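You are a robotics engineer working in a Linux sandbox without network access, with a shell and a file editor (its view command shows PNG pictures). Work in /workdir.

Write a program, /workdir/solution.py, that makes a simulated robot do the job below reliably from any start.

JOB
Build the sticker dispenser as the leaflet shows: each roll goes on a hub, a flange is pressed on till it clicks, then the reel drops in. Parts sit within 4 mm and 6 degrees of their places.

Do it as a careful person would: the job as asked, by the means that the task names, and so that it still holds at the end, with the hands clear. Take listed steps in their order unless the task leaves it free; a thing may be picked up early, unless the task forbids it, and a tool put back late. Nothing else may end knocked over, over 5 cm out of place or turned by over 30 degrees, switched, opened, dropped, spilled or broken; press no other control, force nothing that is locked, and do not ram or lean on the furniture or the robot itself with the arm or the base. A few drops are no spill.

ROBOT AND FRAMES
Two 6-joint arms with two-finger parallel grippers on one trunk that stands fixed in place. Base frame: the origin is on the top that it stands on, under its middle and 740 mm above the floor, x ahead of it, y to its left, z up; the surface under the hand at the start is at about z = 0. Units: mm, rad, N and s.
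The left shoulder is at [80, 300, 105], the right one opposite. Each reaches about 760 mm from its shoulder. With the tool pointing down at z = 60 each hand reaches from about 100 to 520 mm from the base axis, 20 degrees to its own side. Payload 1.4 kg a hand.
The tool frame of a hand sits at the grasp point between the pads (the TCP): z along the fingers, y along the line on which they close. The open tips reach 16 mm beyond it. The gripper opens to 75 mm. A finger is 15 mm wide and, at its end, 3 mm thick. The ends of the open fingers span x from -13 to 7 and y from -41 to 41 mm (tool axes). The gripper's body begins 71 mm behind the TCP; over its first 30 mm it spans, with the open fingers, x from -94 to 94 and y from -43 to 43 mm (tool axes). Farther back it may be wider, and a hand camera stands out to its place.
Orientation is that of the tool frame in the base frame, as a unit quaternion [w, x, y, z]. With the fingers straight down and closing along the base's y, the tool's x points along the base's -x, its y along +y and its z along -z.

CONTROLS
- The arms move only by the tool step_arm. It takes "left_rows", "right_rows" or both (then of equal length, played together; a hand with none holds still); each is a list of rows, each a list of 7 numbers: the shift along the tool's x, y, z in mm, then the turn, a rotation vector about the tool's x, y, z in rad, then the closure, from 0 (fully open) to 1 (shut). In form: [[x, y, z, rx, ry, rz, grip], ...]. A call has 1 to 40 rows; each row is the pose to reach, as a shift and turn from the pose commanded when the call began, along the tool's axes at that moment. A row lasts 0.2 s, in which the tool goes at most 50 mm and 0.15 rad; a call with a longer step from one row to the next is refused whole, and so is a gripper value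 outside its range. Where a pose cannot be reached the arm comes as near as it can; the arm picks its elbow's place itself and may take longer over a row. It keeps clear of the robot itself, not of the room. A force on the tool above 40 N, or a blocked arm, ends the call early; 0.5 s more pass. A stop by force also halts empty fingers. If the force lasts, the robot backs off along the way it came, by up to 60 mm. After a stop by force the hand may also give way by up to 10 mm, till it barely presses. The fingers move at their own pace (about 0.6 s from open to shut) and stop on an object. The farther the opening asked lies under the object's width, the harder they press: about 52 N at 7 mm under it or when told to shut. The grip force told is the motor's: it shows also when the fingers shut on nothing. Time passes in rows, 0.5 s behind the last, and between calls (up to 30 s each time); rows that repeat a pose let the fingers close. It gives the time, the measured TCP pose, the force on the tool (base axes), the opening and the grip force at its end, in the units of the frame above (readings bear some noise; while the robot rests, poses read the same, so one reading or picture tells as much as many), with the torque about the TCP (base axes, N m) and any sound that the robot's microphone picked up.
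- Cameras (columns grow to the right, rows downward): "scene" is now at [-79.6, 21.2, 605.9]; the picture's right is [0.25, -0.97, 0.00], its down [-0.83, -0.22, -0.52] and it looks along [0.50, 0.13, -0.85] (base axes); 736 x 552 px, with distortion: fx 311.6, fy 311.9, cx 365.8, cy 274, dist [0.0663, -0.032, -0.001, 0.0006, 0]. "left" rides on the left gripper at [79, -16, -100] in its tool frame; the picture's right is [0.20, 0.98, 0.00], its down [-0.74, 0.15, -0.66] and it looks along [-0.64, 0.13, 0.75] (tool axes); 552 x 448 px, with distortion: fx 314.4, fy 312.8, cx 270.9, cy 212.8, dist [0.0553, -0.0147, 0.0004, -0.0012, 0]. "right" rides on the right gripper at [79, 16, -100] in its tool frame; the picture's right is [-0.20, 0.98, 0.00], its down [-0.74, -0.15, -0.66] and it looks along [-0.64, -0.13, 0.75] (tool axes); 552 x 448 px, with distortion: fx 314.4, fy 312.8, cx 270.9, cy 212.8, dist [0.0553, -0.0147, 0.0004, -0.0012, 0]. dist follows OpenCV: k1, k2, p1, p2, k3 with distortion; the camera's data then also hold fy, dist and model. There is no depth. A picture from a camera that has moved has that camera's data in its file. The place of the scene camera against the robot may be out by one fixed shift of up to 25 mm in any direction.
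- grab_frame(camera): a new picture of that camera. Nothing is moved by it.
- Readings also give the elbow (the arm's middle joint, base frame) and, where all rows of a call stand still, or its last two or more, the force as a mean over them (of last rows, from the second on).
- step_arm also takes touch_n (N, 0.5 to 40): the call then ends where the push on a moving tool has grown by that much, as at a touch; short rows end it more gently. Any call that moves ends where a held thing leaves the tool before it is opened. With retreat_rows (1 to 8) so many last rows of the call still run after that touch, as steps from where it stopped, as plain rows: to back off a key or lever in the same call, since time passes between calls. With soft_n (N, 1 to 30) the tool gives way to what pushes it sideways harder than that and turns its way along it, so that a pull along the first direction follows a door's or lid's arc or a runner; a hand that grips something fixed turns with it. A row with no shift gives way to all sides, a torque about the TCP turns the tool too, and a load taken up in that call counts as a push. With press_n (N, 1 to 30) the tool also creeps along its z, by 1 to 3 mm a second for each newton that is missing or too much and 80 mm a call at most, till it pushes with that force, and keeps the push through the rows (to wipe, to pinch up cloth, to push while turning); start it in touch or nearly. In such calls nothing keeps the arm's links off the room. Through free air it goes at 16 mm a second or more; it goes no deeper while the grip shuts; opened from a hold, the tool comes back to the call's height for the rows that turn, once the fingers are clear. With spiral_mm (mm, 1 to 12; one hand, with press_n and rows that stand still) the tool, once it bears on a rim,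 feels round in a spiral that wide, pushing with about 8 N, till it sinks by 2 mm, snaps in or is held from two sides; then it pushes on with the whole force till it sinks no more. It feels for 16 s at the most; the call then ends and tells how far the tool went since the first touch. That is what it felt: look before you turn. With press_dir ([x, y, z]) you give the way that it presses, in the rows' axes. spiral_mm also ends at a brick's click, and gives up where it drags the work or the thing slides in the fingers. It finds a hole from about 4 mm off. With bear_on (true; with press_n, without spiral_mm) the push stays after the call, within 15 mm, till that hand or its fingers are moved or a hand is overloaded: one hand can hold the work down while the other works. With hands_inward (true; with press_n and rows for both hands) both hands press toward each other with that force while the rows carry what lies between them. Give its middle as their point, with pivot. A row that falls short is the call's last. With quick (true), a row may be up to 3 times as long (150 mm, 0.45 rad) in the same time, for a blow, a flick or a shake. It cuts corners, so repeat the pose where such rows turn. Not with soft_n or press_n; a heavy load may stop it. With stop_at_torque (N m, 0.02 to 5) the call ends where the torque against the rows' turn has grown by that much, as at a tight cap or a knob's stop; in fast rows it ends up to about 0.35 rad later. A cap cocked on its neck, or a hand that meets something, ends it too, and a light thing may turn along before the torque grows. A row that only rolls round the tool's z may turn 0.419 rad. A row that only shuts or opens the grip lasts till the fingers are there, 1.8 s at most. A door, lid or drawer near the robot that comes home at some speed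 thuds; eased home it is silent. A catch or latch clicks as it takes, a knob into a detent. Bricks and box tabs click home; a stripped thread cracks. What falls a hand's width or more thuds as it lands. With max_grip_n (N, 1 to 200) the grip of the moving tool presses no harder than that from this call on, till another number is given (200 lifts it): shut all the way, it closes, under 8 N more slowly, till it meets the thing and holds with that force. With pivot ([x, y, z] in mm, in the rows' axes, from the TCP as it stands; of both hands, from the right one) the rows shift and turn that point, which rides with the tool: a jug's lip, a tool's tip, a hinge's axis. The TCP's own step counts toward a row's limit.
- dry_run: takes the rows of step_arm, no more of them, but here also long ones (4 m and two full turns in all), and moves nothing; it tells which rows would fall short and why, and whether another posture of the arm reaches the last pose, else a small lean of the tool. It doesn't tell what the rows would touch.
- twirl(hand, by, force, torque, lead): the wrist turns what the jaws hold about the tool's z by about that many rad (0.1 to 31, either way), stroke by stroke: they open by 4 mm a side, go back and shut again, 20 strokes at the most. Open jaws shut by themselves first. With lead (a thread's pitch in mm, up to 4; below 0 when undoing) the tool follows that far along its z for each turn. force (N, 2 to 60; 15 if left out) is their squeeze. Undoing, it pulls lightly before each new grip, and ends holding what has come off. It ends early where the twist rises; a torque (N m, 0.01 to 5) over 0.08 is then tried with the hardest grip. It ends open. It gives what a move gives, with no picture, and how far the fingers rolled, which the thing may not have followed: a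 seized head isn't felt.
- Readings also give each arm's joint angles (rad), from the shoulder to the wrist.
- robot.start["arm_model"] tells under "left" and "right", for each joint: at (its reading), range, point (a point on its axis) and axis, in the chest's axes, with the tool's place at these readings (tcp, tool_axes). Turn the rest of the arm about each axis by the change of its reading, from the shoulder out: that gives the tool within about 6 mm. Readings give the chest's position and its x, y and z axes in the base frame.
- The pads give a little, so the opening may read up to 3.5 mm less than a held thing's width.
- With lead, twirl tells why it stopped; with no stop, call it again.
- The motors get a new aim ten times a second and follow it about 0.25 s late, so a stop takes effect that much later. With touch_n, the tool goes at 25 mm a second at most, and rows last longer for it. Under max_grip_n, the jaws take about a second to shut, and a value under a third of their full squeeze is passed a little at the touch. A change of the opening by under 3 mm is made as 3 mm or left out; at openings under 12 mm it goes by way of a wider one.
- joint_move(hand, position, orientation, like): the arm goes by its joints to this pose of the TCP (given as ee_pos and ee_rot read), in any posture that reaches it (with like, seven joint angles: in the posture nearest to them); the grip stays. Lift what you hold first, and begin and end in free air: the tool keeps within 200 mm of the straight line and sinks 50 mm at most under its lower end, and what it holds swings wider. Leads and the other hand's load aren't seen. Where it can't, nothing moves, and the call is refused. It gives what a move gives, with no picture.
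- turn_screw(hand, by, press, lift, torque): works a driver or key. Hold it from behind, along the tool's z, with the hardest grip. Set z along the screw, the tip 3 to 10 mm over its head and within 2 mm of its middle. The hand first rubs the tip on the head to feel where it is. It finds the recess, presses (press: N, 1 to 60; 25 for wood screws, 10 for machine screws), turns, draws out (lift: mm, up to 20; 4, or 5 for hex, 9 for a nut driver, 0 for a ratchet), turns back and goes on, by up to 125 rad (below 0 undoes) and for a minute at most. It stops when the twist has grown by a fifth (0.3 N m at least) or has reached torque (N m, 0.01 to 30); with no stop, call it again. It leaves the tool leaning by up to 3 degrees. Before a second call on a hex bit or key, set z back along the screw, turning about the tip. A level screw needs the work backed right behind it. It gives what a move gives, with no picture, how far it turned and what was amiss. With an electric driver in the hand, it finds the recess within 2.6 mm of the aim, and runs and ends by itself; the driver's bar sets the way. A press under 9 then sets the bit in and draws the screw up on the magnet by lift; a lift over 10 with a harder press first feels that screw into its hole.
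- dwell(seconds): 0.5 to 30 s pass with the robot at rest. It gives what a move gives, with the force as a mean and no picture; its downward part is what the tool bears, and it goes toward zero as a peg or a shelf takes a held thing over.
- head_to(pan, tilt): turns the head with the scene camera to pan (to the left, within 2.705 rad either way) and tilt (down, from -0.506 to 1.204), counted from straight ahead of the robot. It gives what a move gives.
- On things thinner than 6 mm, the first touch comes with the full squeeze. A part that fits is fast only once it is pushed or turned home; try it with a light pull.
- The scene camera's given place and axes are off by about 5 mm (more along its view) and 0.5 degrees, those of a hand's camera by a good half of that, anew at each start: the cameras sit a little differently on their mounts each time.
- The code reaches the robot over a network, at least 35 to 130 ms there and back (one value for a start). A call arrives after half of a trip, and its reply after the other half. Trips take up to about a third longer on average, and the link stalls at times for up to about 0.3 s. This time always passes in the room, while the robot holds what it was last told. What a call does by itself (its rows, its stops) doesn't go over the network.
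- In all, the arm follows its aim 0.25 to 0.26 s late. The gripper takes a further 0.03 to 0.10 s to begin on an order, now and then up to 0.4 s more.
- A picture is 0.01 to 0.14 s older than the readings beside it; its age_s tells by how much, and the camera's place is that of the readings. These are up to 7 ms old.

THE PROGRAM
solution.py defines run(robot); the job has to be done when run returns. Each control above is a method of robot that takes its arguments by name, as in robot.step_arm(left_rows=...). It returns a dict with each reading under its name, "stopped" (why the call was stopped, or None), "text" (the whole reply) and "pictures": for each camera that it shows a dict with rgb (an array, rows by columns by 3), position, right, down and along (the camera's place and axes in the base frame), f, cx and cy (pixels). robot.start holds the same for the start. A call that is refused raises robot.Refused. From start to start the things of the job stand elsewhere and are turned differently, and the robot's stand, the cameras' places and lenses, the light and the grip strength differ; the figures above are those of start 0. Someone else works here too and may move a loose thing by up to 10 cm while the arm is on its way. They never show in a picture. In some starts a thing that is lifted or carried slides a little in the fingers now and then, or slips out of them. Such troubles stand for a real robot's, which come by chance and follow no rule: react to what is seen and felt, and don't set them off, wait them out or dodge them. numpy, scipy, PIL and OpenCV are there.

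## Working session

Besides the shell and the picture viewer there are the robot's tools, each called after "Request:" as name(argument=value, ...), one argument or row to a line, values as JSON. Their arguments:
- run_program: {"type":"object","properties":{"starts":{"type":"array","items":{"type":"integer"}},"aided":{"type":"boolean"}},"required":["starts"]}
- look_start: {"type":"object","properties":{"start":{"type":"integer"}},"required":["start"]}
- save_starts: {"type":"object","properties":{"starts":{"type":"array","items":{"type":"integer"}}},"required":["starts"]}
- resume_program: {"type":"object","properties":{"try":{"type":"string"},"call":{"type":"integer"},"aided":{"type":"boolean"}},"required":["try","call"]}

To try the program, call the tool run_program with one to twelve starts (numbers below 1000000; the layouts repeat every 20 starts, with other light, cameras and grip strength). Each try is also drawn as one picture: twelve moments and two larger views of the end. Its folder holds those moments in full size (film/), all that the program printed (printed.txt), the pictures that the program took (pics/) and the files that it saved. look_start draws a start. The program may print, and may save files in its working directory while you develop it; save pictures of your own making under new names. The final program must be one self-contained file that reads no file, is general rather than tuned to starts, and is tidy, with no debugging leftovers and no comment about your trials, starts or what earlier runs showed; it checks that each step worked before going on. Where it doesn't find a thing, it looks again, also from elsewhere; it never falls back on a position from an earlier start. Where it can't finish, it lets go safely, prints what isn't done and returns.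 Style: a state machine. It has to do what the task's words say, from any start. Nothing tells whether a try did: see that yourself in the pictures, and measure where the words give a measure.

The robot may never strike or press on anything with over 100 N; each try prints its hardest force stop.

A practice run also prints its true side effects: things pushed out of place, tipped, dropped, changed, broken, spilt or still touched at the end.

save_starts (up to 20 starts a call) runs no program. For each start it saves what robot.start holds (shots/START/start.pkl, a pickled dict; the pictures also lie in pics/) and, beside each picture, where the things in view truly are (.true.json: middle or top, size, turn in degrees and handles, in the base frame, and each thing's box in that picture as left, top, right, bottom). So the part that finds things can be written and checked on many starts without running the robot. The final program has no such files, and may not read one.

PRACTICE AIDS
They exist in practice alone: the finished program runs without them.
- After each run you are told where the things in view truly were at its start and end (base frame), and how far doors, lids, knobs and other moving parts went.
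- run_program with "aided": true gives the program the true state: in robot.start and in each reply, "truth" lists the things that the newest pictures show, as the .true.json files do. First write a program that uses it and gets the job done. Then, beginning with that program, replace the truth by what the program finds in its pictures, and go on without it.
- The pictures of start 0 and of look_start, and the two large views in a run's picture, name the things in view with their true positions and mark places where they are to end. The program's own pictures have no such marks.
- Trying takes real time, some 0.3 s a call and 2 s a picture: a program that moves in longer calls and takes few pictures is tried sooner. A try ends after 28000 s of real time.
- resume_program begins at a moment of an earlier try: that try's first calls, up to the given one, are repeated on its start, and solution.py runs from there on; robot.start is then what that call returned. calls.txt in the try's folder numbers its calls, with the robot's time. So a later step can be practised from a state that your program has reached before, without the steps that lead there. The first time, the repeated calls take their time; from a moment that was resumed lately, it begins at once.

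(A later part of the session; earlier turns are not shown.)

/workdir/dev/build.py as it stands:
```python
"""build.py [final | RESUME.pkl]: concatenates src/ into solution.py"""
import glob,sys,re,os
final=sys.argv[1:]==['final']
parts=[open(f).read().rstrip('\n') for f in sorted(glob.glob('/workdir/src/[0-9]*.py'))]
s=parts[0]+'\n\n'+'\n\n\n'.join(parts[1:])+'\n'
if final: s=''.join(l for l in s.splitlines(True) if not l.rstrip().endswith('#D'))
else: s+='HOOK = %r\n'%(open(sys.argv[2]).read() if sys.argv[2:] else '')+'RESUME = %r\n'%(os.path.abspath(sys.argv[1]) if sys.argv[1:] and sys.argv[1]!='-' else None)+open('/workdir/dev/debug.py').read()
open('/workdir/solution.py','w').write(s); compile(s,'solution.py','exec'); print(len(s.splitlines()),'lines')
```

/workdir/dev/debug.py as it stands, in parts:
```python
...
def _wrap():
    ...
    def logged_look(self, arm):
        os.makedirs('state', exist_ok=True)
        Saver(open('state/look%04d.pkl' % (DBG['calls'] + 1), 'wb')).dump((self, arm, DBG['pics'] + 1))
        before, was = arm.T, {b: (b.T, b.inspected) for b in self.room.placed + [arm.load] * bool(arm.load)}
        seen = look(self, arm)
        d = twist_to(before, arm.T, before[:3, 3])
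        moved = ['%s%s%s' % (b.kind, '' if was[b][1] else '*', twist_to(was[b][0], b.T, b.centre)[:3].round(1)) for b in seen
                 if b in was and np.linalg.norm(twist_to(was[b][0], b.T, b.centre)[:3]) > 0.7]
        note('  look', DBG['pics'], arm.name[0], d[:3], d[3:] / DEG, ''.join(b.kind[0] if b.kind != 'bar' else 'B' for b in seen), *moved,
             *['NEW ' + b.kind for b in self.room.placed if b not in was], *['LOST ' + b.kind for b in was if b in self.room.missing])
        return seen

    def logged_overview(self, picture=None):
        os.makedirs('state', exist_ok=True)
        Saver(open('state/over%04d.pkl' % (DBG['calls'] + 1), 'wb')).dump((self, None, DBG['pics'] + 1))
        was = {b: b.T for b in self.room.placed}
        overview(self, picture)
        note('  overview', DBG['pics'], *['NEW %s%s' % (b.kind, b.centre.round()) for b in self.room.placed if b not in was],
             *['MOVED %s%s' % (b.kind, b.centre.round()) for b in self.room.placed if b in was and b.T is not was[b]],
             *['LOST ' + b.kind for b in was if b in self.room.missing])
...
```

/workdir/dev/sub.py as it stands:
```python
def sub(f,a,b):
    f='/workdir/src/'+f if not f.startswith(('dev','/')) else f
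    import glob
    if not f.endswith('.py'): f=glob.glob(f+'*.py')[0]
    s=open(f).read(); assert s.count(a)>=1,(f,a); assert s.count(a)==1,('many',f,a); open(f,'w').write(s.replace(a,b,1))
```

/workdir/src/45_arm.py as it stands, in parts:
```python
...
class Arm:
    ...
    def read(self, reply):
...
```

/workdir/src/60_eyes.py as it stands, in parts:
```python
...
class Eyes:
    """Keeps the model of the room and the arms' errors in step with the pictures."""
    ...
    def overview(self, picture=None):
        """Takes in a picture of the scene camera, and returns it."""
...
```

Request:
run_program(
  starts=[113,114,115,116,117,118,119,120,132,125,128,126],
  aided=false,
)

```text
start 113: the program ran to its end; ended at 18 s after 7 calls; force stops 0; side effects: none; picture: runs/041_start113/film.png
truly, at the start (base frame, mm): dispenser base middle [375.0, -270.0, 52.0], turned -90.0 degrees; side cheek middle [440.0, -70.0, 49.0], turned 180.0 degrees; reel hub middle [380.0, -58.0, 53.0], turned -98.0 degrees; yellow sticker roll middle [427.0, -625.0, 27.0], turned -156.0 degrees; side cheek middle [440.0, -470.0, 49.0], turned 180.0 degrees; reel hub middle [380.0, -434.0, 53.0], turned -38.0 degrees; red sticker roll middle [438.0, 121.0, 21.0], turned 7.0 degrees; peel bar middle [254.0, -270.0, 23.0], turned -90.0 degrees; reel flange middle [277.0, 60.0, 15.0], turned 84.0 degrees; reel flange middle [255.0, -454.0, 15.0], turned -73.0 degrees; duster middle [282.0, 295.0, 20.0], its own corners [[341.0, 318.0, 1.0], [401.0, 263.0, 24.0], [206.0, 248.0, 1.0], [282.0, 395.0, 1.0]], 23% lying open; yellow t-shirt middle [329.0, -828.0, 32.0], its own corners (two of the hem, then the upper outer ends) [[325.0, -749.0, 1.0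], [333.0, -821.0, 1.0], [231.0, -877.0, 1.0], [406.0, -773.0, 1.0]], the middle of its top edge [307.0, -912.0, 5.0], 20% lying open; green work board middle [355.0, -270.0, 12.0], turned -90.0 degrees
truly, at the end (base frame, mm): dispenser base middle [375.0, -270.0, 52.0], turned -90.0 degrees; side cheek middle [440.0, -70.0, 49.0], turned 180.0 degrees; reel hub middle [380.0, -58.0, 53.0], turned -98.0 degrees; yellow sticker roll middle [427.0, -625.0, 27.0], turned -156.0 degrees; side cheek middle [440.0, -470.0, 49.0], turned 180.0 degrees; reel hub middle [380.0, -434.0, 53.0], turned -38.0 degrees; red sticker roll middle [438.0, 121.0, 21.0], turned 7.0 degrees; peel bar middle [254.0, -270.0, 23.0], turned -90.0 degrees; reel flange middle [277.0, 60.0, 15.0], turned 84.0 degrees; reel flange middle [255.0, -454.0, 15.0], turned -73.0 degrees; duster middle [282.0, 295.0, 20.0], its own corners [[341.0, 318.0, 1.0], [401.0, 263.0, 24.0], [206.0, 248.0, 1.0], [282.0, 395.0, 1.0]], 23% lying open; yellow t-shirt middle [329.0, -828.0, 32.0], its own corners (two of the hem, then the upper outer ends) [[325.0, -749.0, 1.0], [333.0, -821.0, 1.0], [231.0, -877.0, 1.0], [406.0, -773.0, 1.0]], the middle of its top edge [307.0, -912.0, 5.0], 20% lying open
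Traceback (most recent call last):
  File "solution.py", line 2682, in run
    job.run()
    ~~~~~~~^^
  File "solution.py", line 2295, in run
    self.state = getattr(self, self.state)()
                 ~~~~~~~~~~~~~~~~~~~~~~~~~^^
  File "solution.py", line 2319, in survey
    self.room.reconsider(self.eyes.overview())
    ~~~~~~~~~~~~~~~~~~~~^^^^^^^^^^^^^^^^^^^^^^
  File "solution.py", line 1094, in reconsider
    match = self.search(view, body)
  File "solution.py", line 955, in search
    others = [other for other in self.bodies if other is not body] + view.load
                                                                     ^^^^^^^^^
AttributeError: 'NoneType' object has no attribute 'load'

calls 7 t 17.9 real 12/44

start 114: the program ran to its end; ended at 21 s after 7 calls; force stops 0; side effects: none; picture: runs/041_start114/film.png
truly, at the start (base frame, mm): dispenser base middle [375.0, 130.0, 52.0], turned -90.0 degrees; side cheek middle [440.0, 330.0, 49.0], turned 180.0 degrees; reel hub middle [375.0, 322.0, 53.0], turned 162.0 degrees; yellow sticker roll middle [510.0, -142.0, 27.0], turned 24.0 degrees; side cheek middle [440.0, -70.0, 49.0], turned 180.0 degrees; reel hub middle [366.0, -57.0, 53.0], turned 37.0 degrees; red sticker roll middle [261.0, 302.0, 30.0], turned -123.0 degrees; peel bar middle [254.0, 130.0, 23.0], turned -90.0 degrees; reel flange middle [229.0, 528.0, 6.0], turned -29.0 degrees; reel flange middle [197.0, -219.0, 11.0], turned 61.0 degrees; yellow t-shirt middle [329.0, -428.0, 32.0], its own corners (two of the hem, then the upper outer ends) [[325.0, -349.0, 1.0], [333.0, -421.0, 1.0], [231.0, -477.0, 1.0], [406.0, -373.0, 1.0]], the middle of its top edge [307.0, -512.0, 5.0], 20% lying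 open; green work board middle [355.0, 130.0, 12.0], turned -90.0 degrees; sticker dispenser leaflet middle [631.0, 134.0, 133.0], turned -91.0 degrees; duster middle [282.0, 695.0, 20.0], its own corners [[341.0, 718.0, 1.0], [401.0, 663.0, 24.0], [206.0, 648.0, 1.0], [282.0, 795.0, 1.0]], 23% lying open
truly, at the end (base frame, mm): dispenser base middle [375.0, 130.0, 52.0], turned -90.0 degrees; side cheek middle [440.0, 330.0, 49.0], turned 180.0 degrees; reel hub middle [375.0, 322.0, 53.0], turned 162.0 degrees; yellow sticker roll middle [510.0, -142.0, 27.0], turned 24.0 degrees; side cheek middle [440.0, -70.0, 49.0], turned 180.0 degrees; reel hub middle [366.0, -57.0, 53.0], turned 37.0 degrees; red sticker roll middle [261.0, 302.0, 30.0], turned -123.0 degrees; peel bar middle [254.0, 130.0, 23.0], turned -90.0 degrees; reel flange middle [197.0, -219.0, 11.0], turned 61.0 degrees; yellow t-shirt middle [329.0, -428.0, 32.0], its own corners (two of the hem, then the upper outer ends) [[325.0, -349.0, 1.0], [333.0, -421.0, 1.0], [231.0, -477.0, 1.0], [406.0, -373.0, 1.0]], the middle of its top edge [307.0, -512.0, 5.0], 20% lying open
Traceback (most recent call last):
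  File "solution.py", line 2682, in run
    job.run()
    ~~~~~~~^^
  File "solution.py", line 2295, in run
    self.state = getattr(self, self.state)()
                 ~~~~~~~~~~~~~~~~~~~~~~~~~^^
  File "solution.py", line 2319, in survey
    self.room.reconsider(self.eyes.overview())
    ~~~~~~~~~~~~~~~~~~~~^^^^^^^^^^^^^^^^^^^^^^
  File "solution.py", line 1094, in reconsider
    match = self.search(view, body)
  File "solution.py", line 955, in search
    others = [other for other in self.bodies if other is not body] + view.load
                                                                     ^^^^^^^^^
AttributeError: 'NoneType' object has no attribute 'load'

calls 7 t 20.9 real 14/57

start 115: the program ran to its end; ended at 17 s after 7 calls; force stops 0; side effects: none; picture: runs/041_start115/film.png
truly, at the start (base frame, mm): dispenser base middle [347.0, 50.0, 52.0], turned 3.0 degrees; side cheek middle [390.0, 280.0, 49.0], turned 180.0 degrees; reel hub middle [330.0, 236.0, 53.0], turned -139.0 degrees; yellow sticker roll middle [361.0, -285.0, 26.0], turned 104.0 degrees; side cheek middle [390.0, -120.0, 49.0], turned 180.0 degrees; reel hub middle [285.0, -105.0, 55.0], turned 90.0 degrees; red sticker roll middle [307.0, 452.0, 21.0], turned 8.0 degrees; peel bar middle [204.0, 80.0, 23.0], turned -90.0 degrees; reel flange middle [244.0, 352.0, 15.0], turned 90.0 degrees; reel flange middle [198.0, -204.0, 15.0], turned 45.0 degrees; yellow t-shirt middle [279.0, -478.0, 32.0], its own corners (two of the hem, then the upper outer ends) [[275.0, -399.0, 1.0], [283.0, -471.0, 1.0], [181.0, -527.0, 1.0], [356.0, -423.0, 1.0]], the middle of its top edge [257.0, -562.0, 5.0], 20% lying open; green work board middle [305.0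, 80.0, 12.0], turned -90.0 degrees; sticker dispenser leaflet middle [576.0, 71.0, 133.0], turned -91.0 degrees; duster middle [232.0, 645.0, 20.0], its own corners [[291.0, 668.0, 1.0], [351.0, 613.0, 24.0], [156.0, 598.0, 1.0], [232.0, 745.0, 1.0]], 23% lying open
truly, at the end (base frame, mm): dispenser base middle [347.0, 50.0, 52.0], turned 3.0 degrees; side cheek middle [390.0, 280.0, 49.0], turned 180.0 degrees; reel hub middle [330.0, 236.0, 53.0], turned -139.0 degrees; yellow sticker roll middle [361.0, -285.0, 26.0], turned 104.0 degrees; side cheek middle [390.0, -120.0, 49.0], turned 180.0 degrees; reel hub middle [285.0, -105.0, 55.0], turned 90.0 degrees; red sticker roll middle [307.0, 452.0, 21.0], turned 8.0 degrees; peel bar middle [204.0, 80.0, 23.0], turned -90.0 degrees; reel flange middle [244.0, 352.0, 15.0], turned 90.0 degrees; reel flange middle [198.0, -204.0, 15.0], turned 45.0 degrees; duster middle [232.0, 645.0, 20.0], its own corners [[291.0, 668.0, 1.0], [351.0, 613.0, 24.0], [156.0, 598.0, 1.0], [232.0, 745.0, 1.0]], 23% lying open; yellow t-shirt middle [279.0, -478.0, 32.0], its own corners (two of the hem, then the upper outer ends) [[275.0, -399.0, 1.0], [283.0, -471.0, 1.0], [181.0, -527.0, 1.0], [356.0, -423.0, 1.0]], the middle of its top edge [257.0, -562.0, 5.0], 20% lying open
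Traceback (most recent call last):
  File "solution.py", line 2682, in run
    job.run()
    ~~~~~~~^^
  File "solution.py", line 2295, in run
    self.state = getattr(self, self.state)()
                 ~~~~~~~~~~~~~~~~~~~~~~~~~^^
  File "solution.py", line 2319, in survey
    self.room.reconsider(self.eyes.overview())
    ~~~~~~~~~~~~~~~~~~~~^^^^^^^^^^^^^^^^^^^^^^
  File "solution.py", line 1094, in reconsider
    match = self.search(view, body)
  File "solution.py", line 955, in search
    others = [other for other in self.bodies if other is not body] + view.load
                                                                     ^^^^^^^^^
AttributeError: 'NoneType' object has no attribute 'load'

calls 7 t 16.8 real 13/41

start 116: the program ran to its end; ended at 17 s after 7 calls; force stops 0; side effects: none; picture: runs/041_start116/film.png
truly, at the start (base frame, mm): dispenser base middle [375.0, -220.0, 52.0], turned -90.0 degrees; side cheek middle [440.0, -20.0, 49.0], turned 180.0 degrees; reel hub middle [335.0, -35.0, 55.0], turned 90.0 degrees; yellow sticker roll middle [424.0, -557.0, 30.0], turned 39.0 degrees; side cheek middle [440.0, -420.0, 49.0], turned 180.0 degrees; reel hub middle [359.0, -440.0, 53.0], turned 132.0 degrees; red sticker roll middle [364.0, 137.0, 27.0], turned 80.0 degrees; peel bar middle [254.0, -220.0, 23.0], turned -90.0 degrees; reel flange middle [245.0, 75.0, 15.0], turned -178.0 degrees; reel flange middle [212.0, -423.0, 14.0], turned 11.0 degrees; duster middle [282.0, 345.0, 20.0], its own corners [[341.0, 368.0, 1.0], [401.0, 313.0, 24.0], [206.0, 298.0, 1.0], [282.0, 445.0, 1.0]], 23% lying open; yellow t-shirt middle [329.0, -778.0, 32.0], its own corners (two of the hem, then the upper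 outer ends) [[325.0, -699.0, 1.0], [333.0, -771.0, 1.0], [231.0, -827.0, 1.0], [406.0, -723.0, 1.0]], the middle of its top edge [307.0, -862.0, 5.0], 20% lying open; green work board middle [355.0, -220.0, 12.0], turned -90.0 degrees
truly, at the end (base frame, mm): dispenser base middle [375.0, -220.0, 52.0], turned -90.0 degrees; side cheek middle [440.0, -20.0, 49.0], turned 180.0 degrees; reel hub middle [335.0, -35.0, 55.0], turned 90.0 degrees; yellow sticker roll middle [424.0, -557.0, 30.0], turned 39.0 degrees; side cheek middle [440.0, -420.0, 49.0], turned 180.0 degrees; reel hub middle [359.0, -440.0, 53.0], turned 132.0 degrees; red sticker roll middle [364.0, 137.0, 27.0], turned 80.0 degrees; peel bar middle [254.0, -220.0, 23.0], turned -90.0 degrees; reel flange middle [245.0, 75.0, 15.0], turned -178.0 degrees; reel flange middle [212.0, -423.0, 14.0], turned 11.0 degrees; yellow t-shirt middle [329.0, -778.0, 32.0], its own corners (two of the hem, then the upper outer ends) [[325.0, -699.0, 1.0], [333.0, -771.0, 1.0], [231.0, -827.0, 1.0], [406.0, -723.0, 1.0]], the middle of its top edge [307.0, -862.0, 5.0], 20% lying open; duster middle [282.0, 345.0, 20.0], its own corners [[341.0, 368.0, 1.0], [401.0, 313.0, 24.0], [206.0, 298.0, 1.0], [282.0, 445.0, 1.0]], 23% lying open
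Traceback (most recent call last):
  File "solution.py", line 2682, in run
    job.run()
    ~~~~~~~^^
  File "solution.py", line 2295, in run
    self.state = getattr(self, self.state)()
                 ~~~~~~~~~~~~~~~~~~~~~~~~~^^
  File "solution.py", line 2319, in survey
    self.room.reconsider(self.eyes.overview())
    ~~~~~~~~~~~~~~~~~~~~^^^^^^^^^^^^^^^^^^^^^^
  File "solution.py", line 1094, in reconsider
    match = self.search(view, body)
  File "solution.py", line 955, in search
    others = [other for other in self.bodies if other is not body] + view.load
                                                                     ^^^^^^^^^
AttributeError: 'NoneType' object has no attribute 'load'

calls 7 t 17.3 real 13/46

start 117: the program ran to its end; ended at 17 s after 7 calls; force stops 0; side effects: none; picture: runs/041_start117/film.png
truly, at the start (base frame, mm): dispenser base middle [366.0, 6.0, 52.0], turned 89.0 degrees; side cheek middle [440.0, 230.0, 49.0], turned 180.0 degrees; reel hub middle [331.0, 182.0, 53.0], turned -105.0 degrees; yellow sticker roll middle [404.0, -266.0, 30.0], turned 106.0 degrees; side cheek middle [440.0, -170.0, 49.0], turned 180.0 degrees; reel hub middle [335.0, -155.0, 55.0], turned 90.0 degrees; red sticker roll middle [447.0, 360.0, 30.0], turned 113.0 degrees; peel bar middle [254.0, 30.0, 23.0], turned -90.0 degrees; reel flange middle [208.0, 273.0, 13.0], turned -164.0 degrees; reel flange middle [238.0, -314.0, 14.0], turned -64.0 degrees; yellow t-shirt middle [329.0, -528.0, 32.0], its own corners (two of the hem, then the upper outer ends) [[325.0, -449.0, 1.0], [333.0, -521.0, 1.0], [231.0, -577.0, 1.0], [406.0, -473.0, 1.0]], the middle of its top edge [307.0, -612.0, 5.0], 20% lying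 open; green work board middle [355.0, 30.0, 12.0], turned -90.0 degrees; duster middle [282.0, 595.0, 20.0], its own corners [[341.0, 618.0, 1.0], [401.0, 563.0, 24.0], [206.0, 548.0, 1.0], [282.0, 695.0, 1.0]], 23% lying open; sticker dispenser leaflet middle [621.0, 41.0, 133.0], turned -93.0 degrees
truly, at the end (base frame, mm): dispenser base middle [366.0, 6.0, 52.0], turned 89.0 degrees; side cheek middle [440.0, 230.0, 49.0], turned 180.0 degrees; reel hub middle [331.0, 182.0, 53.0], turned -105.0 degrees; yellow sticker roll middle [404.0, -266.0, 30.0], turned 106.0 degrees; side cheek middle [440.0, -170.0, 49.0], turned 180.0 degrees; reel hub middle [335.0, -155.0, 55.0], turned 90.0 degrees; red sticker roll middle [447.0, 360.0, 30.0], turned 113.0 degrees; peel bar middle [254.0, 30.0, 23.0], turned -90.0 degrees; reel flange middle [208.0, 273.0, 13.0], turned -164.0 degrees; reel flange middle [238.0, -314.0, 14.0], turned -64.0 degrees; duster middle [282.0, 595.0, 20.0], its own corners [[341.0, 618.0, 1.0], [401.0, 563.0, 24.0], [206.0, 548.0, 1.0], [282.0, 695.0, 1.0]], 23% lying open; yellow t-shirt middle [329.0, -528.0, 32.0], its own corners (two of the hem, then the upper outer ends) [[325.0, -449.0, 1.0], [333.0, -521.0, 1.0], [231.0, -577.0, 1.0], [406.0, -473.0, 1.0]], the middle of its top edge [307.0, -612.0, 5.0], 20% lying open
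Traceback (most recent call last):
  File "solution.py", line 2682, in run
    job.run()
    ~~~~~~~^^
  File "solution.py", line 2295, in run
    self.state = getattr(self, self.state)()
                 ~~~~~~~~~~~~~~~~~~~~~~~~~^^
  File "solution.py", line 2319, in survey
    self.room.reconsider(self.eyes.overview())
    ~~~~~~~~~~~~~~~~~~~~^^^^^^^^^^^^^^^^^^^^^^
  File "solution.py", line 1094, in reconsider
    match = self.search(view, body)
  File "solution.py", line 955, in search
    others = [other for other in self.bodies if other is not body] + view.load
                                                                     ^^^^^^^^^
AttributeError: 'NoneType' object has no attribute 'load'

calls 7 t 16.6 real 12/40

start 118: the program ran to its end; ended at 19 s after 7 calls; force stops 0; side effects: none; picture: runs/041_start118/film.png
truly, at the start (base frame, mm): dispenser base middle [398.0, 5.0, 52.0], turned -87.0 degrees; side cheek middle [440.0, 230.0, 49.0], turned 180.0 degrees; reel hub middle [385.0, 233.0, 53.0], turned -177.0 degrees; yellow sticker roll middle [468.0, -267.0, 30.0], turned -17.0 degrees; side cheek middle [440.0, -170.0, 49.0], turned 180.0 degrees; reel hub middle [376.0, -184.0, 53.0], turned 53.0 degrees; red sticker roll middle [462.0, 417.0, 21.0], turned 94.0 degrees; peel bar middle [254.0, 30.0, 23.0], turned -90.0 degrees; reel flange middle [234.0, 252.0, 15.0], turned 14.0 degrees; reel flange middle [194.0, -225.0, 11.0], turned 47.0 degrees; yellow t-shirt middle [329.0, -528.0, 32.0], its own corners (two of the hem, then the upper outer ends) [[325.0, -449.0, 1.0], [333.0, -521.0, 1.0], [231.0, -577.0, 1.0], [406.0, -473.0, 1.0]], the middle of its top edge [307.0, -612.0, 5.0], 20% lying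 open; green work board middle [355.0, 30.0, 12.0], turned -90.0 degrees; duster middle [282.0, 595.0, 20.0], its own corners [[341.0, 618.0, 1.0], [401.0, 563.0, 24.0], [206.0, 548.0, 1.0], [282.0, 695.0, 1.0]], 23% lying open; sticker dispenser leaflet middle [628.0, 19.0, 133.0], turned -89.0 degrees
truly, at the end (base frame, mm): dispenser base middle [398.0, 5.0, 52.0], turned -87.0 degrees; side cheek middle [440.0, 230.0, 49.0], turned 180.0 degrees; reel hub middle [385.0, 233.0, 53.0], turned -177.0 degrees; yellow sticker roll middle [468.0, -267.0, 30.0], turned -17.0 degrees; side cheek middle [440.0, -170.0, 49.0], turned 180.0 degrees; reel hub middle [376.0, -184.0, 53.0], turned 53.0 degrees; red sticker roll middle [462.0, 417.0, 21.0], turned 94.0 degrees; peel bar middle [254.0, 30.0, 23.0], turned -90.0 degrees; reel flange middle [234.0, 252.0, 15.0], turned 14.0 degrees; reel flange middle [194.0, -225.0, 11.0], turned 47.0 degrees; duster middle [282.0, 595.0, 20.0], its own corners [[341.0, 618.0, 1.0], [401.0, 563.0, 24.0], [206.0, 548.0, 1.0], [282.0, 695.0, 1.0]], 23% lying open; yellow t-shirt middle [329.0, -528.0, 32.0], its own corners (two of the hem, then the upper outer ends) [[325.0, -449.0, 1.0], [333.0, -521.0, 1.0], [231.0, -577.0, 1.0], [406.0, -473.0, 1.0]], the middle of its top edge [307.0, -612.0, 5.0], 20% lying open
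Traceback (most recent call last):
  File "solution.py", line 2682, in run
    job.run()
    ~~~~~~~^^
  File "solution.py", line 2295, in run
    self.state = getattr(self, self.state)()
                 ~~~~~~~~~~~~~~~~~~~~~~~~~^^
  File "solution.py", line 2319, in survey
    self.room.reconsider(self.eyes.overview())
    ~~~~~~~~~~~~~~~~~~~~^^^^^^^^^^^^^^^^^^^^^^
  File "solution.py", line 1094, in reconsider
    match = self.search(view, body)
  File "solution.py", line 955, in search
    others = [other for other in self.bodies if other is not body] + view.load
                                                                     ^^^^^^^^^
AttributeError: 'NoneType' object has no attribute 'load'

calls 7 t 18.4 real 13/47

start 119: the program ran to its end; ended at 18 s after 7 calls; force stops 0; side effects: none; picture: runs/041_start119/film.png
truly, at the start (base frame, mm): dispenser base middle [389.0, 127.0, 52.0], turned -63.0 degrees; side cheek middle [440.0, 330.0, 49.0], turned 180.0 degrees; reel hub middle [335.0, 315.0, 55.0], turned 90.0 degrees; yellow sticker roll middle [441.0, -280.0, 21.0], turned 169.0 degrees; side cheek middle [440.0, -70.0, 49.0], turned 180.0 degrees; reel hub middle [335.0, -55.0, 55.0], turned 90.0 degrees; red sticker roll middle [443.0, 512.0, 21.0], turned 89.0 degrees; peel bar middle [254.0, 130.0, 23.0], turned -90.0 degrees; reel flange middle [224.0, 392.0, 15.0], turned -52.0 degrees; reel flange middle [124.0, -145.0, 6.0], turned 119.0 degrees; yellow t-shirt middle [329.0, -428.0, 32.0], its own corners (two of the hem, then the upper outer ends) [[325.0, -349.0, 1.0], [333.0, -421.0, 1.0], [231.0, -477.0, 1.0], [406.0, -373.0, 1.0]], the middle of its top edge [307.0, -512.0, 5.0], 20% lying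 open; green work board middle [355.0, 130.0, 12.0], turned -90.0 degrees; sticker dispenser leaflet middle [628.0, 89.0, 133.0], turned -92.0 degrees; duster middle [282.0, 695.0, 20.0], its own corners [[341.0, 718.0, 1.0], [401.0, 663.0, 24.0], [206.0, 648.0, 1.0], [282.0, 795.0, 1.0]], 23% lying open
truly, at the end (base frame, mm): dispenser base middle [389.0, 127.0, 52.0], turned -63.0 degrees; side cheek middle [440.0, 330.0, 49.0], turned 180.0 degrees; reel hub middle [335.0, 315.0, 55.0], turned 90.0 degrees; yellow sticker roll middle [441.0, -280.0, 21.0], turned 169.0 degrees; side cheek middle [440.0, -70.0, 49.0], turned 180.0 degrees; reel hub middle [335.0, -55.0, 55.0], turned 90.0 degrees; red sticker roll middle [443.0, 512.0, 21.0], turned 89.0 degrees; peel bar middle [254.0, 130.0, 23.0], turned -90.0 degrees; reel flange middle [224.0, 392.0, 15.0], turned -52.0 degrees; reel flange middle [124.0, -145.0, 6.0], turned 119.0 degrees; duster middle [282.0, 695.0, 20.0], its own corners [[341.0, 718.0, 1.0], [401.0, 663.0, 24.0], [206.0, 648.0, 1.0], [282.0, 795.0, 1.0]], 23% lying open; yellow t-shirt middle [329.0, -428.0, 32.0], its own corners (two of the hem, then the upper outer ends) [[325.0, -349.0, 1.0], [333.0, -421.0, 1.0], [231.0, -477.0, 1.0], [406.0, -373.0, 1.0]], the middle of its top edge [307.0, -512.0, 5.0], 20% lying open
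Traceback (most recent call last):
  File "solution.py", line 2682, in run
    job.run()
    ~~~~~~~^^
  File "solution.py", line 2295, in run
    self.state = getattr(self, self.state)()
                 ~~~~~~~~~~~~~~~~~~~~~~~~~^^
  File "solution.py", line 2319, in survey
    self.room.reconsider(self.eyes.overview())
    ~~~~~~~~~~~~~~~~~~~~^^^^^^^^^^^^^^^^^^^^^^
  File "solution.py", line 1094, in reconsider
    match = self.search(view, body)
  File "solution.py", line 955, in search
    others = [other for other in self.bodies if other is not body] + view.load
                                                                     ^^^^^^^^^
AttributeError: 'NoneType' object has no attribute 'load'

calls 7 t 18.2 real 14/48

start 120: the program ran to its end; ended at 19 s after 7 calls; force stops 0; side effects: none; picture: runs/041_start120/film.png
truly, at the start (base frame, mm): dispenser base middle [375.0, 130.0, 52.0], turned -90.0 degrees; side cheek middle [440.0, 330.0, 49.0], turned 180.0 degrees; reel hub middle [335.0, 315.0, 55.0], turned 90.0 degrees; yellow sticker roll middle [372.0, -219.0, 28.0], turned 35.0 degrees; side cheek middle [440.0, -70.0, 49.0], turned 180.0 degrees; reel hub middle [384.0, -82.0, 53.0], turned -92.0 degrees; red sticker roll middle [393.0, 481.0, 28.0], turned -145.0 degrees; peel bar middle [254.0, 130.0, 23.0], turned -90.0 degrees; reel flange middle [199.0, 389.0, 12.0], turned -93.0 degrees; reel flange middle [168.0, -232.0, 6.0], turned -104.0 degrees; yellow t-shirt middle [329.0, -428.0, 32.0], its own corners (two of the hem, then the upper outer ends) [[325.0, -349.0, 1.0], [333.0, -421.0, 1.0], [231.0, -477.0, 1.0], [406.0, -373.0, 1.0]], the middle of its top edge [307.0, -512.0, 5.0], 20% lying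 open; green work board middle [355.0, 130.0, 12.0], turned -90.0 degrees; sticker dispenser leaflet middle [615.0, 27.0, 133.0], turned -88.0 degrees; duster middle [282.0, 695.0, 20.0], its own corners [[341.0, 718.0, 1.0], [401.0, 663.0, 24.0], [206.0, 648.0, 1.0], [282.0, 795.0, 1.0]], 23% lying open
truly, at the end (base frame, mm): dispenser base middle [375.0, 130.0, 52.0], turned -90.0 degrees; side cheek middle [440.0, 330.0, 49.0], turned 180.0 degrees; reel hub middle [335.0, 315.0, 55.0], turned 90.0 degrees; yellow sticker roll middle [372.0, -219.0, 28.0], turned 35.0 degrees; side cheek middle [440.0, -70.0, 49.0], turned 180.0 degrees; reel hub middle [384.0, -82.0, 53.0], turned -92.0 degrees; red sticker roll middle [393.0, 481.0, 28.0], turned -145.0 degrees; peel bar middle [254.0, 130.0, 23.0], turned -90.0 degrees; reel flange middle [199.0, 389.0, 12.0], turned -93.0 degrees; reel flange middle [168.0, -232.0, 6.0], turned -104.0 degrees; duster middle [282.0, 695.0, 20.0], its own corners [[341.0, 718.0, 1.0], [401.0, 663.0, 24.0], [206.0, 648.0, 1.0], [282.0, 795.0, 1.0]], 23% lying open; yellow t-shirt middle [329.0, -428.0, 32.0], its own corners (two of the hem, then the upper outer ends) [[325.0, -349.0, 1.0], [333.0, -421.0, 1.0], [231.0, -477.0, 1.0], [406.0, -373.0, 1.0]], the middle of its top edge [307.0, -512.0, 5.0], 20% lying open
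Traceback (most recent call last):
  File "solution.py", line 2682, in run
    job.run()
    ~~~~~~~^^
  File "solution.py", line 2295, in run
    self.state = getattr(self, self.state)()
                 ~~~~~~~~~~~~~~~~~~~~~~~~~^^
  File "solution.py", line 2319, in survey
    self.room.reconsider(self.eyes.overview())
    ~~~~~~~~~~~~~~~~~~~~^^^^^^^^^^^^^^^^^^^^^^
  File "solution.py", line 1094, in reconsider
    match = self.search(view, body)
  File "solution.py", line 955, in search
    others = [other for other in self.bodies if other is not body] + view.load
                                                                     ^^^^^^^^^
AttributeError: 'NoneType' object has no attribute 'load'

calls 7 t 19.1 real 14/46

start 132: the program ran to its end; ended at 19 s after 7 calls; force stops 0; side effects: none; picture: runs/041_start132/film.png
truly, at the start (base frame, mm): dispenser base middle [311.0, 101.0, 52.0], turned 87.0 degrees; side cheek middle [390.0, 280.0, 49.0], turned 180.0 degrees; reel hub middle [326.0, 290.0, 53.0], turned -80.0 degrees; yellow sticker roll middle [301.0, -217.0, 30.0], turned 54.0 degrees; side cheek middle [390.0, -120.0, 49.0], turned 180.0 degrees; reel hub middle [188.0, -109.0, 27.0], turned -21.0 degrees; red sticker roll middle [296.0, 430.0, 28.0], turned 67.0 degrees; peel bar middle [204.0, 80.0, 23.0], turned -90.0 degrees; reel flange middle [195.0, 363.0, 15.0], turned 173.0 degrees; reel flange middle [166.0, -241.0, 15.0], turned 74.0 degrees; yellow t-shirt middle [279.0, -478.0, 32.0], its own corners (two of the hem, then the upper outer ends) [[275.0, -399.0, 1.0], [283.0, -471.0, 1.0], [181.0, -527.0, 1.0], [356.0, -423.0, 1.0]], the middle of its top edge [257.0, -562.0, 5.0], 20% lying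 open; green work board middle [305.0, 80.0, 12.0], turned -90.0 degrees; sticker dispenser leaflet middle [566.0, 83.0, 133.0], turned -88.0 degrees; duster middle [232.0, 645.0, 20.0], its own corners [[291.0, 668.0, 1.0], [351.0, 613.0, 24.0], [156.0, 598.0, 1.0], [232.0, 745.0, 1.0]], 23% lying open
truly, at the end (base frame, mm): dispenser base middle [311.0, 101.0, 52.0], turned 87.0 degrees; side cheek middle [390.0, 280.0, 49.0], turned 180.0 degrees; reel hub middle [326.0, 290.0, 53.0], turned -80.0 degrees; yellow sticker roll middle [301.0, -217.0, 30.0], turned 54.0 degrees; side cheek middle [390.0, -120.0, 49.0], turned 180.0 degrees; reel hub middle [188.0, -109.0, 27.0], turned -21.0 degrees; red sticker roll middle [296.0, 430.0, 28.0], turned 67.0 degrees; peel bar middle [204.0, 80.0, 23.0], turned -90.0 degrees; reel flange middle [195.0, 363.0, 15.0], turned 173.0 degrees; reel flange middle [166.0, -241.0, 15.0], turned 74.0 degrees; duster middle [232.0, 645.0, 20.0], its own corners [[291.0, 668.0, 1.0], [351.0, 613.0, 24.0], [156.0, 598.0, 1.0], [232.0, 745.0, 1.0]], 23% lying open; yellow t-shirt middle [279.0, -478.0, 32.0], its own corners (two of the hem, then the upper outer ends) [[275.0, -399.0, 1.0], [283.0, -471.0, 1.0], [181.0, -527.0, 1.0], [356.0, -423.0, 1.0]], the middle of its top edge [257.0, -562.0, 5.0], 20% lying open
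Traceback (most recent call last):
  File "solution.py", line 2682, in run
    job.run()
    ~~~~~~~^^
  File "solution.py", line 2295, in run
    self.state = getattr(self, self.state)()
                 ~~~~~~~~~~~~~~~~~~~~~~~~~^^
  File "solution.py", line 2319, in survey
    self.room.reconsider(self.eyes.overview())
    ~~~~~~~~~~~~~~~~~~~~^^^^^^^^^^^^^^^^^^^^^^
  File "solution.py", line 1094, in reconsider
    match = self.search(view, body)
  File "solution.py", line 955, in search
    others = [other for other in self.bodies if other is not body] + view.load
                                                                     ^^^^^^^^^
AttributeError: 'NoneType' object has no attribute 'load'

calls 7 t 18.6 real 14/41

start 125: the program ran to its end; ended at 16 s after 7 calls; force stops 0; side effects: none; picture: runs/041_start125/film.png
truly, at the start (base frame, mm): dispenser base middle [375.0, 30.0, 52.0], turned -90.0 degrees; side cheek middle [440.0, 230.0, 49.0], turned 180.0 degrees; reel hub middle [335.0, 215.0, 55.0], turned 90.0 degrees; yellow sticker roll middle [507.0, -239.0, 27.0], turned 153.0 degrees; side cheek middle [440.0, -170.0, 49.0], turned 180.0 degrees; reel hub middle [412.0, -141.0, 44.0], turned -82.0 degrees; red sticker roll middle [261.0, 186.0, 30.0], turned -98.0 degrees; peel bar middle [254.0, 30.0, 23.0], turned -90.0 degrees; reel flange middle [263.0, 367.0, 15.0], turned -34.0 degrees; reel flange middle [246.0, -201.0, 15.0], turned -119.0 degrees; yellow t-shirt middle [329.0, -528.0, 32.0], its own corners (two of the hem, then the upper outer ends) [[325.0, -449.0, 1.0], [333.0, -521.0, 1.0], [231.0, -577.0, 1.0], [406.0, -473.0, 1.0]], the middle of its top edge [307.0, -612.0, 5.0], 20%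 lying open; green work board middle [355.0, 30.0, 12.0], turned -90.0 degrees; sticker dispenser leaflet middle [618.0, 45.0, 133.0], turned -92.0 degrees; duster middle [282.0, 595.0, 20.0], its own corners [[341.0, 618.0, 1.0], [401.0, 563.0, 24.0], [206.0, 548.0, 1.0], [282.0, 695.0, 1.0]], 23% lying open
truly, at the end (base frame, mm): dispenser base middle [375.0, 30.0, 52.0], turned -90.0 degrees; side cheek middle [440.0, 230.0, 49.0], turned 180.0 degrees; reel hub middle [335.0, 215.0, 55.0], turned 90.0 degrees; yellow sticker roll middle [507.0, -239.0, 27.0], turned 153.0 degrees; side cheek middle [440.0, -170.0, 49.0], turned 180.0 degrees; reel hub middle [412.0, -141.0, 44.0], turned -82.0 degrees; red sticker roll middle [261.0, 186.0, 30.0], turned -98.0 degrees; peel bar middle [254.0, 30.0, 23.0], turned -90.0 degrees; reel flange middle [263.0, 367.0, 15.0], turned -34.0 degrees; reel flange middle [246.0, -201.0, 15.0], turned -119.0 degrees; duster middle [282.0, 595.0, 20.0], its own corners [[341.0, 618.0, 1.0], [401.0, 563.0, 24.0], [206.0, 548.0, 1.0], [282.0, 695.0, 1.0]], 23% lying open; yellow t-shirt middle [329.0, -528.0, 32.0], its own corners (two of the hem, then the upper outer ends) [[325.0, -449.0, 1.0], [333.0, -521.0, 1.0], [231.0, -577.0, 1.0], [406.0, -473.0, 1.0]], the middle of its top edge [307.0, -612.0, 5.0], 20% lying open
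Traceback (most recent call last):
  File "solution.py", line 2682, in run
    job.run()
    ~~~~~~~^^
  File "solution.py", line 2295, in run
    self.state = getattr(self, self.state)()
                 ~~~~~~~~~~~~~~~~~~~~~~~~~^^
  File "solution.py", line 2319, in survey
    self.room.reconsider(self.eyes.overview())
    ~~~~~~~~~~~~~~~~~~~~^^^^^^^^^^^^^^^^^^^^^^
  File "solution.py", line 1094, in reconsider
    match = self.search(view, body)
  File "solution.py", line 955, in search
    others = [other for other in self.bodies if other is not body] + view.load
                                                                     ^^^^^^^^^
AttributeError: 'NoneType' object has no attribute 'load'

calls 7 t 16.3 real 12/40

start 128: the program ran to its end; ended at 18 s after 7 calls; force stops 0; side effects: none; picture: runs/041_start128/film.png
truly, at the start (base frame, mm): dispenser base middle [375.0, 30.0, 52.0], turned -90.0 degrees; side cheek middle [440.0, 230.0, 49.0], turned 180.0 degrees; reel hub middle [428.0, 171.0, 28.0], turned -175.0 degrees; yellow sticker roll middle [362.0, -292.0, 30.0], turned -112.0 degrees; side cheek middle [440.0, -170.0, 49.0], turned 180.0 degrees; reel hub middle [411.0, -144.0, 44.0], turned 93.0 degrees; red sticker roll middle [402.0, 346.0, 30.0], turned -128.0 degrees; peel bar middle [254.0, 30.0, 23.0], turned -90.0 degrees; reel flange middle [196.0, 260.0, 11.0], turned 98.0 degrees; reel flange middle [213.0, -189.0, 15.0], turned 63.0 degrees; yellow t-shirt middle [329.0, -528.0, 32.0], its own corners (two of the hem, then the upper outer ends) [[325.0, -449.0, 1.0], [333.0, -521.0, 1.0], [231.0, -577.0, 1.0], [406.0, -473.0, 1.0]], the middle of its top edge [307.0, -612.0, 5.0], 20%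 lying open; green work board middle [355.0, 30.0, 12.0], turned -90.0 degrees; sticker dispenser leaflet middle [631.0, 86.0, 133.0], turned -90.0 degrees; duster middle [282.0, 595.0, 20.0], its own corners [[341.0, 618.0, 1.0], [401.0, 563.0, 24.0], [206.0, 548.0, 1.0], [282.0, 695.0, 1.0]], 23% lying open
truly, at the end (base frame, mm): dispenser base middle [375.0, 30.0, 52.0], turned -90.0 degrees; side cheek middle [440.0, 230.0, 49.0], turned 180.0 degrees; reel hub middle [428.0, 171.0, 28.0], turned -175.0 degrees; yellow sticker roll middle [362.0, -292.0, 30.0], turned -112.0 degrees; side cheek middle [440.0, -170.0, 49.0], turned 180.0 degrees; reel hub middle [411.0, -144.0, 44.0], turned 93.0 degrees; red sticker roll middle [402.0, 346.0, 30.0], turned -128.0 degrees; peel bar middle [254.0, 30.0, 23.0], turned -90.0 degrees; reel flange middle [196.0, 260.0, 11.0], turned 98.0 degrees; reel flange middle [213.0, -189.0, 15.0], turned 63.0 degrees; duster middle [282.0, 595.0, 20.0], its own corners [[341.0, 618.0, 1.0], [401.0, 563.0, 24.0], [206.0, 548.0, 1.0], [282.0, 695.0, 1.0]], 23% lying open; yellow t-shirt middle [329.0, -528.0, 32.0], its own corners (two of the hem, then the upper outer ends) [[325.0, -449.0, 1.0], [333.0, -521.0, 1.0], [231.0, -577.0, 1.0], [406.0, -473.0, 1.0]], the middle of its top edge [307.0, -612.0, 5.0], 20% lying open
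Traceback (most recent call last):
  File "solution.py", line 2682, in run
    job.run()
    ~~~~~~~^^
  File "solution.py", line 2295, in run
    self.state = getattr(self, self.state)()
                 ~~~~~~~~~~~~~~~~~~~~~~~~~^^
  File "solution.py", line 2319, in survey
    self.room.reconsider(self.eyes.overview())
    ~~~~~~~~~~~~~~~~~~~~^^^^^^^^^^^^^^^^^^^^^^
  File "solution.py", line 1094, in reconsider
    match = self.search(view, body)
  File "solution.py", line 955, in search
    others = [other for other in self.bodies if other is not body] + view.load
                                                                     ^^^^^^^^^
AttributeError: 'NoneType' object has no attribute 'load'

calls 7 t 18.0 real 13/51

start 126: the program ran to its end; ended at 19 s after 7 calls; force stops 0; side effects: none; picture: runs/041_start126/film.png
truly, at the start (base frame, mm): dispenser base middle [375.0, 30.0, 52.0], turned -90.0 degrees; side cheek middle [440.0, 230.0, 49.0], turned 180.0 degrees; reel hub middle [373.0, 206.0, 53.0], turned 65.0 degrees; yellow sticker roll middle [431.0, -304.0, 30.0], turned -105.0 degrees; side cheek middle [440.0, -170.0, 49.0], turned 180.0 degrees; reel hub middle [327.0, -187.0, 53.0], turned -160.0 degrees; red sticker roll middle [428.0, 346.0, 30.0], turned 87.0 degrees; peel bar middle [254.0, 30.0, 23.0], turned -90.0 degrees; reel flange middle [241.0, 251.0, 15.0], turned -85.0 degrees; reel flange middle [223.0, -195.0, 15.0], turned 73.0 degrees; yellow t-shirt middle [329.0, -528.0, 32.0], its own corners (two of the hem, then the upper outer ends) [[325.0, -449.0, 1.0], [333.0, -521.0, 1.0], [231.0, -577.0, 1.0], [406.0, -473.0, 1.0]], the middle of its top edge [307.0, -612.0, 5.0], 20% lying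 open; green work board middle [355.0, 30.0, 12.0], turned -90.0 degrees; duster middle [282.0, 595.0, 20.0], its own corners [[341.0, 618.0, 1.0], [401.0, 563.0, 24.0], [206.0, 548.0, 1.0], [282.0, 695.0, 1.0]], 23% lying open; sticker dispenser leaflet middle [625.0, 26.0, 133.0], turned -91.0 degrees
truly, at the end (base frame, mm): dispenser base middle [375.0, 30.0, 52.0], turned -90.0 degrees; side cheek middle [440.0, 230.0, 49.0], turned 180.0 degrees; reel hub middle [373.0, 206.0, 53.0], turned 65.0 degrees; yellow sticker roll middle [431.0, -304.0, 30.0], turned -105.0 degrees; side cheek middle [440.0, -170.0, 49.0], turned 180.0 degrees; reel hub middle [327.0, -187.0, 53.0], turned -160.0 degrees; red sticker roll middle [428.0, 346.0, 30.0], turned 87.0 degrees; peel bar middle [254.0, 30.0, 23.0], turned -90.0 degrees; reel flange middle [241.0, 251.0, 15.0], turned -85.0 degrees; reel flange middle [223.0, -195.0, 15.0], turned 73.0 degrees; duster middle [282.0, 595.0, 20.0], its own corners [[341.0, 618.0, 1.0], [401.0, 563.0, 24.0], [206.0, 548.0, 1.0], [282.0, 695.0, 1.0]], 23% lying open; yellow t-shirt middle [329.0, -528.0, 32.0], its own corners (two of the hem, then the upper outer ends) [[325.0, -449.0, 1.0], [333.0, -521.0, 1.0], [231.0, -577.0, 1.0], [406.0, -473.0, 1.0]], the middle of its top edge [307.0, -612.0, 5.0], 20% lying open
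Traceback (most recent call last):
  File "solution.py", line 2682, in run
    job.run()
    ~~~~~~~^^
  File "solution.py", line 2295, in run
    self.state = getattr(self, self.state)()
                 ~~~~~~~~~~~~~~~~~~~~~~~~~^^
  File "solution.py", line 2319, in survey
    self.room.reconsider(self.eyes.overview())
    ~~~~~~~~~~~~~~~~~~~~^^^^^^^^^^^^^^^^^^^^^^
  File "solution.py", line 1094, in reconsider
    match = self.search(view, body)
  File "solution.py", line 955, in search
    others = [other for other in self.bodies if other is not body] + view.load
                                                                     ^^^^^^^^^
AttributeError: 'NoneType' object has no attribute 'load'

calls 7 t 18.7 real 14/43
```

```bash
cd /workdir && python3 - <<'E'
exec(open('/workdir/dev/sub.py').read())
sub('dev/debug.py','''        overview(self, picture)
''','''        view = overview(self, picture)
''')
sub('dev/debug.py','''             *['LOST ' + b.kind for b in was if b in self.room.missing])
    Eyes.look''','''             *['LOST ' + b.kind for b in was if b in self.room.missing])
        return view
    Eyes.look''')
E
python3 dev/build.py
```

```text
2693 lines
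```

Request:
run_program(
  starts=[152],
  aided=false,
)

```text
start 152: the program ran to its end; ended at 630 s after 403 calls; force stops 0; side effects: none; picture: runs/042_start152/film.png
truly, at the start (base frame, mm): dispenser base middle [311.0, 101.0, 52.0], turned 87.0 degrees; side cheek middle [390.0, 280.0, 49.0], turned 180.0 degrees; reel hub middle [326.0, 290.0, 53.0], turned -80.0 degrees; yellow sticker roll middle [301.0, -217.0, 30.0], turned 54.0 degrees; side cheek middle [390.0, -120.0, 49.0], turned 180.0 degrees; reel hub middle [188.0, -109.0, 27.0], turned -21.0 degrees; red sticker roll middle [296.0, 430.0, 28.0], turned 67.0 degrees; peel bar middle [204.0, 80.0, 23.0], turned -90.0 degrees; reel flange middle [195.0, 363.0, 15.0], turned 173.0 degrees; reel flange middle [166.0, -241.0, 15.0], turned 74.0 degrees; yellow t-shirt middle [279.0, -478.0, 32.0], its own corners (two of the hem, then the upper outer ends) [[275.0, -399.0, 1.0], [283.0, -471.0, 1.0], [181.0, -527.0, 1.0], [356.0, -423.0, 1.0]], the middle of its top edge [257.0, -562.0, 5.0], 20% lying open; green work board middle [305.0, 80.0, 12.0], turned -90.0 degrees; sticker dispenser leaflet middle [566.0, 83.0, 133.0], turned -88.0 degrees; duster middle [232.0, 645.0, 20.0], its own corners [[291.0, 668.0, 1.0], [351.0, 613.0, 24.0], [156.0, 598.0, 1.0], [232.0, 745.0, 1.0]], 23% lying open
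truly, at the end (base frame, mm): dispenser base middle [311.0, 101.0, 52.0], turned 87.0 degrees; side cheek middle [315.0, 188.0, 55.0], turned 87.0 degrees; reel hub middle [295.0, 148.0, 74.0], turned -3.0 degrees; yellow sticker roll middle [290.0, 55.0, 73.0], turned 177.0 degrees; side cheek middle [307.0, 14.0, 55.0], turned 87.0 degrees; reel hub middle [290.0, 54.0, 74.0], turned 177.0 degrees; red sticker roll middle [295.0, 147.0, 73.0], turned 177.0 degrees; peel bar middle [342.0, 100.0, 49.0], turned -93.0 degrees; reel flange middle [296.0, 176.0, 74.0], turned -3.0 degrees; reel flange middle [289.0, 26.0, 74.0], turned 177.0 degrees; duster middle [232.0, 645.0, 20.0], its own corners [[291.0, 668.0, 1.0], [351.0, 613.0, 24.0], [156.0, 598.0, 1.0], [232.0, 745.0, 1.0]], 23% lying open; yellow t-shirt middle [279.0, -478.0, 32.0], its own corners (two of the hem, then the upper outer ends) [[275.0, -399.0, 1.0], [283.0, -471.0, 1.0], [181.0, -527.0, 1.0], [356.0, -423.0, 1.0]], the middle of its top edge [257.0, -562.0, 5.0], 20% lying open
The dispenser is built.
calls 403 t 630.1 real 967/1088
```

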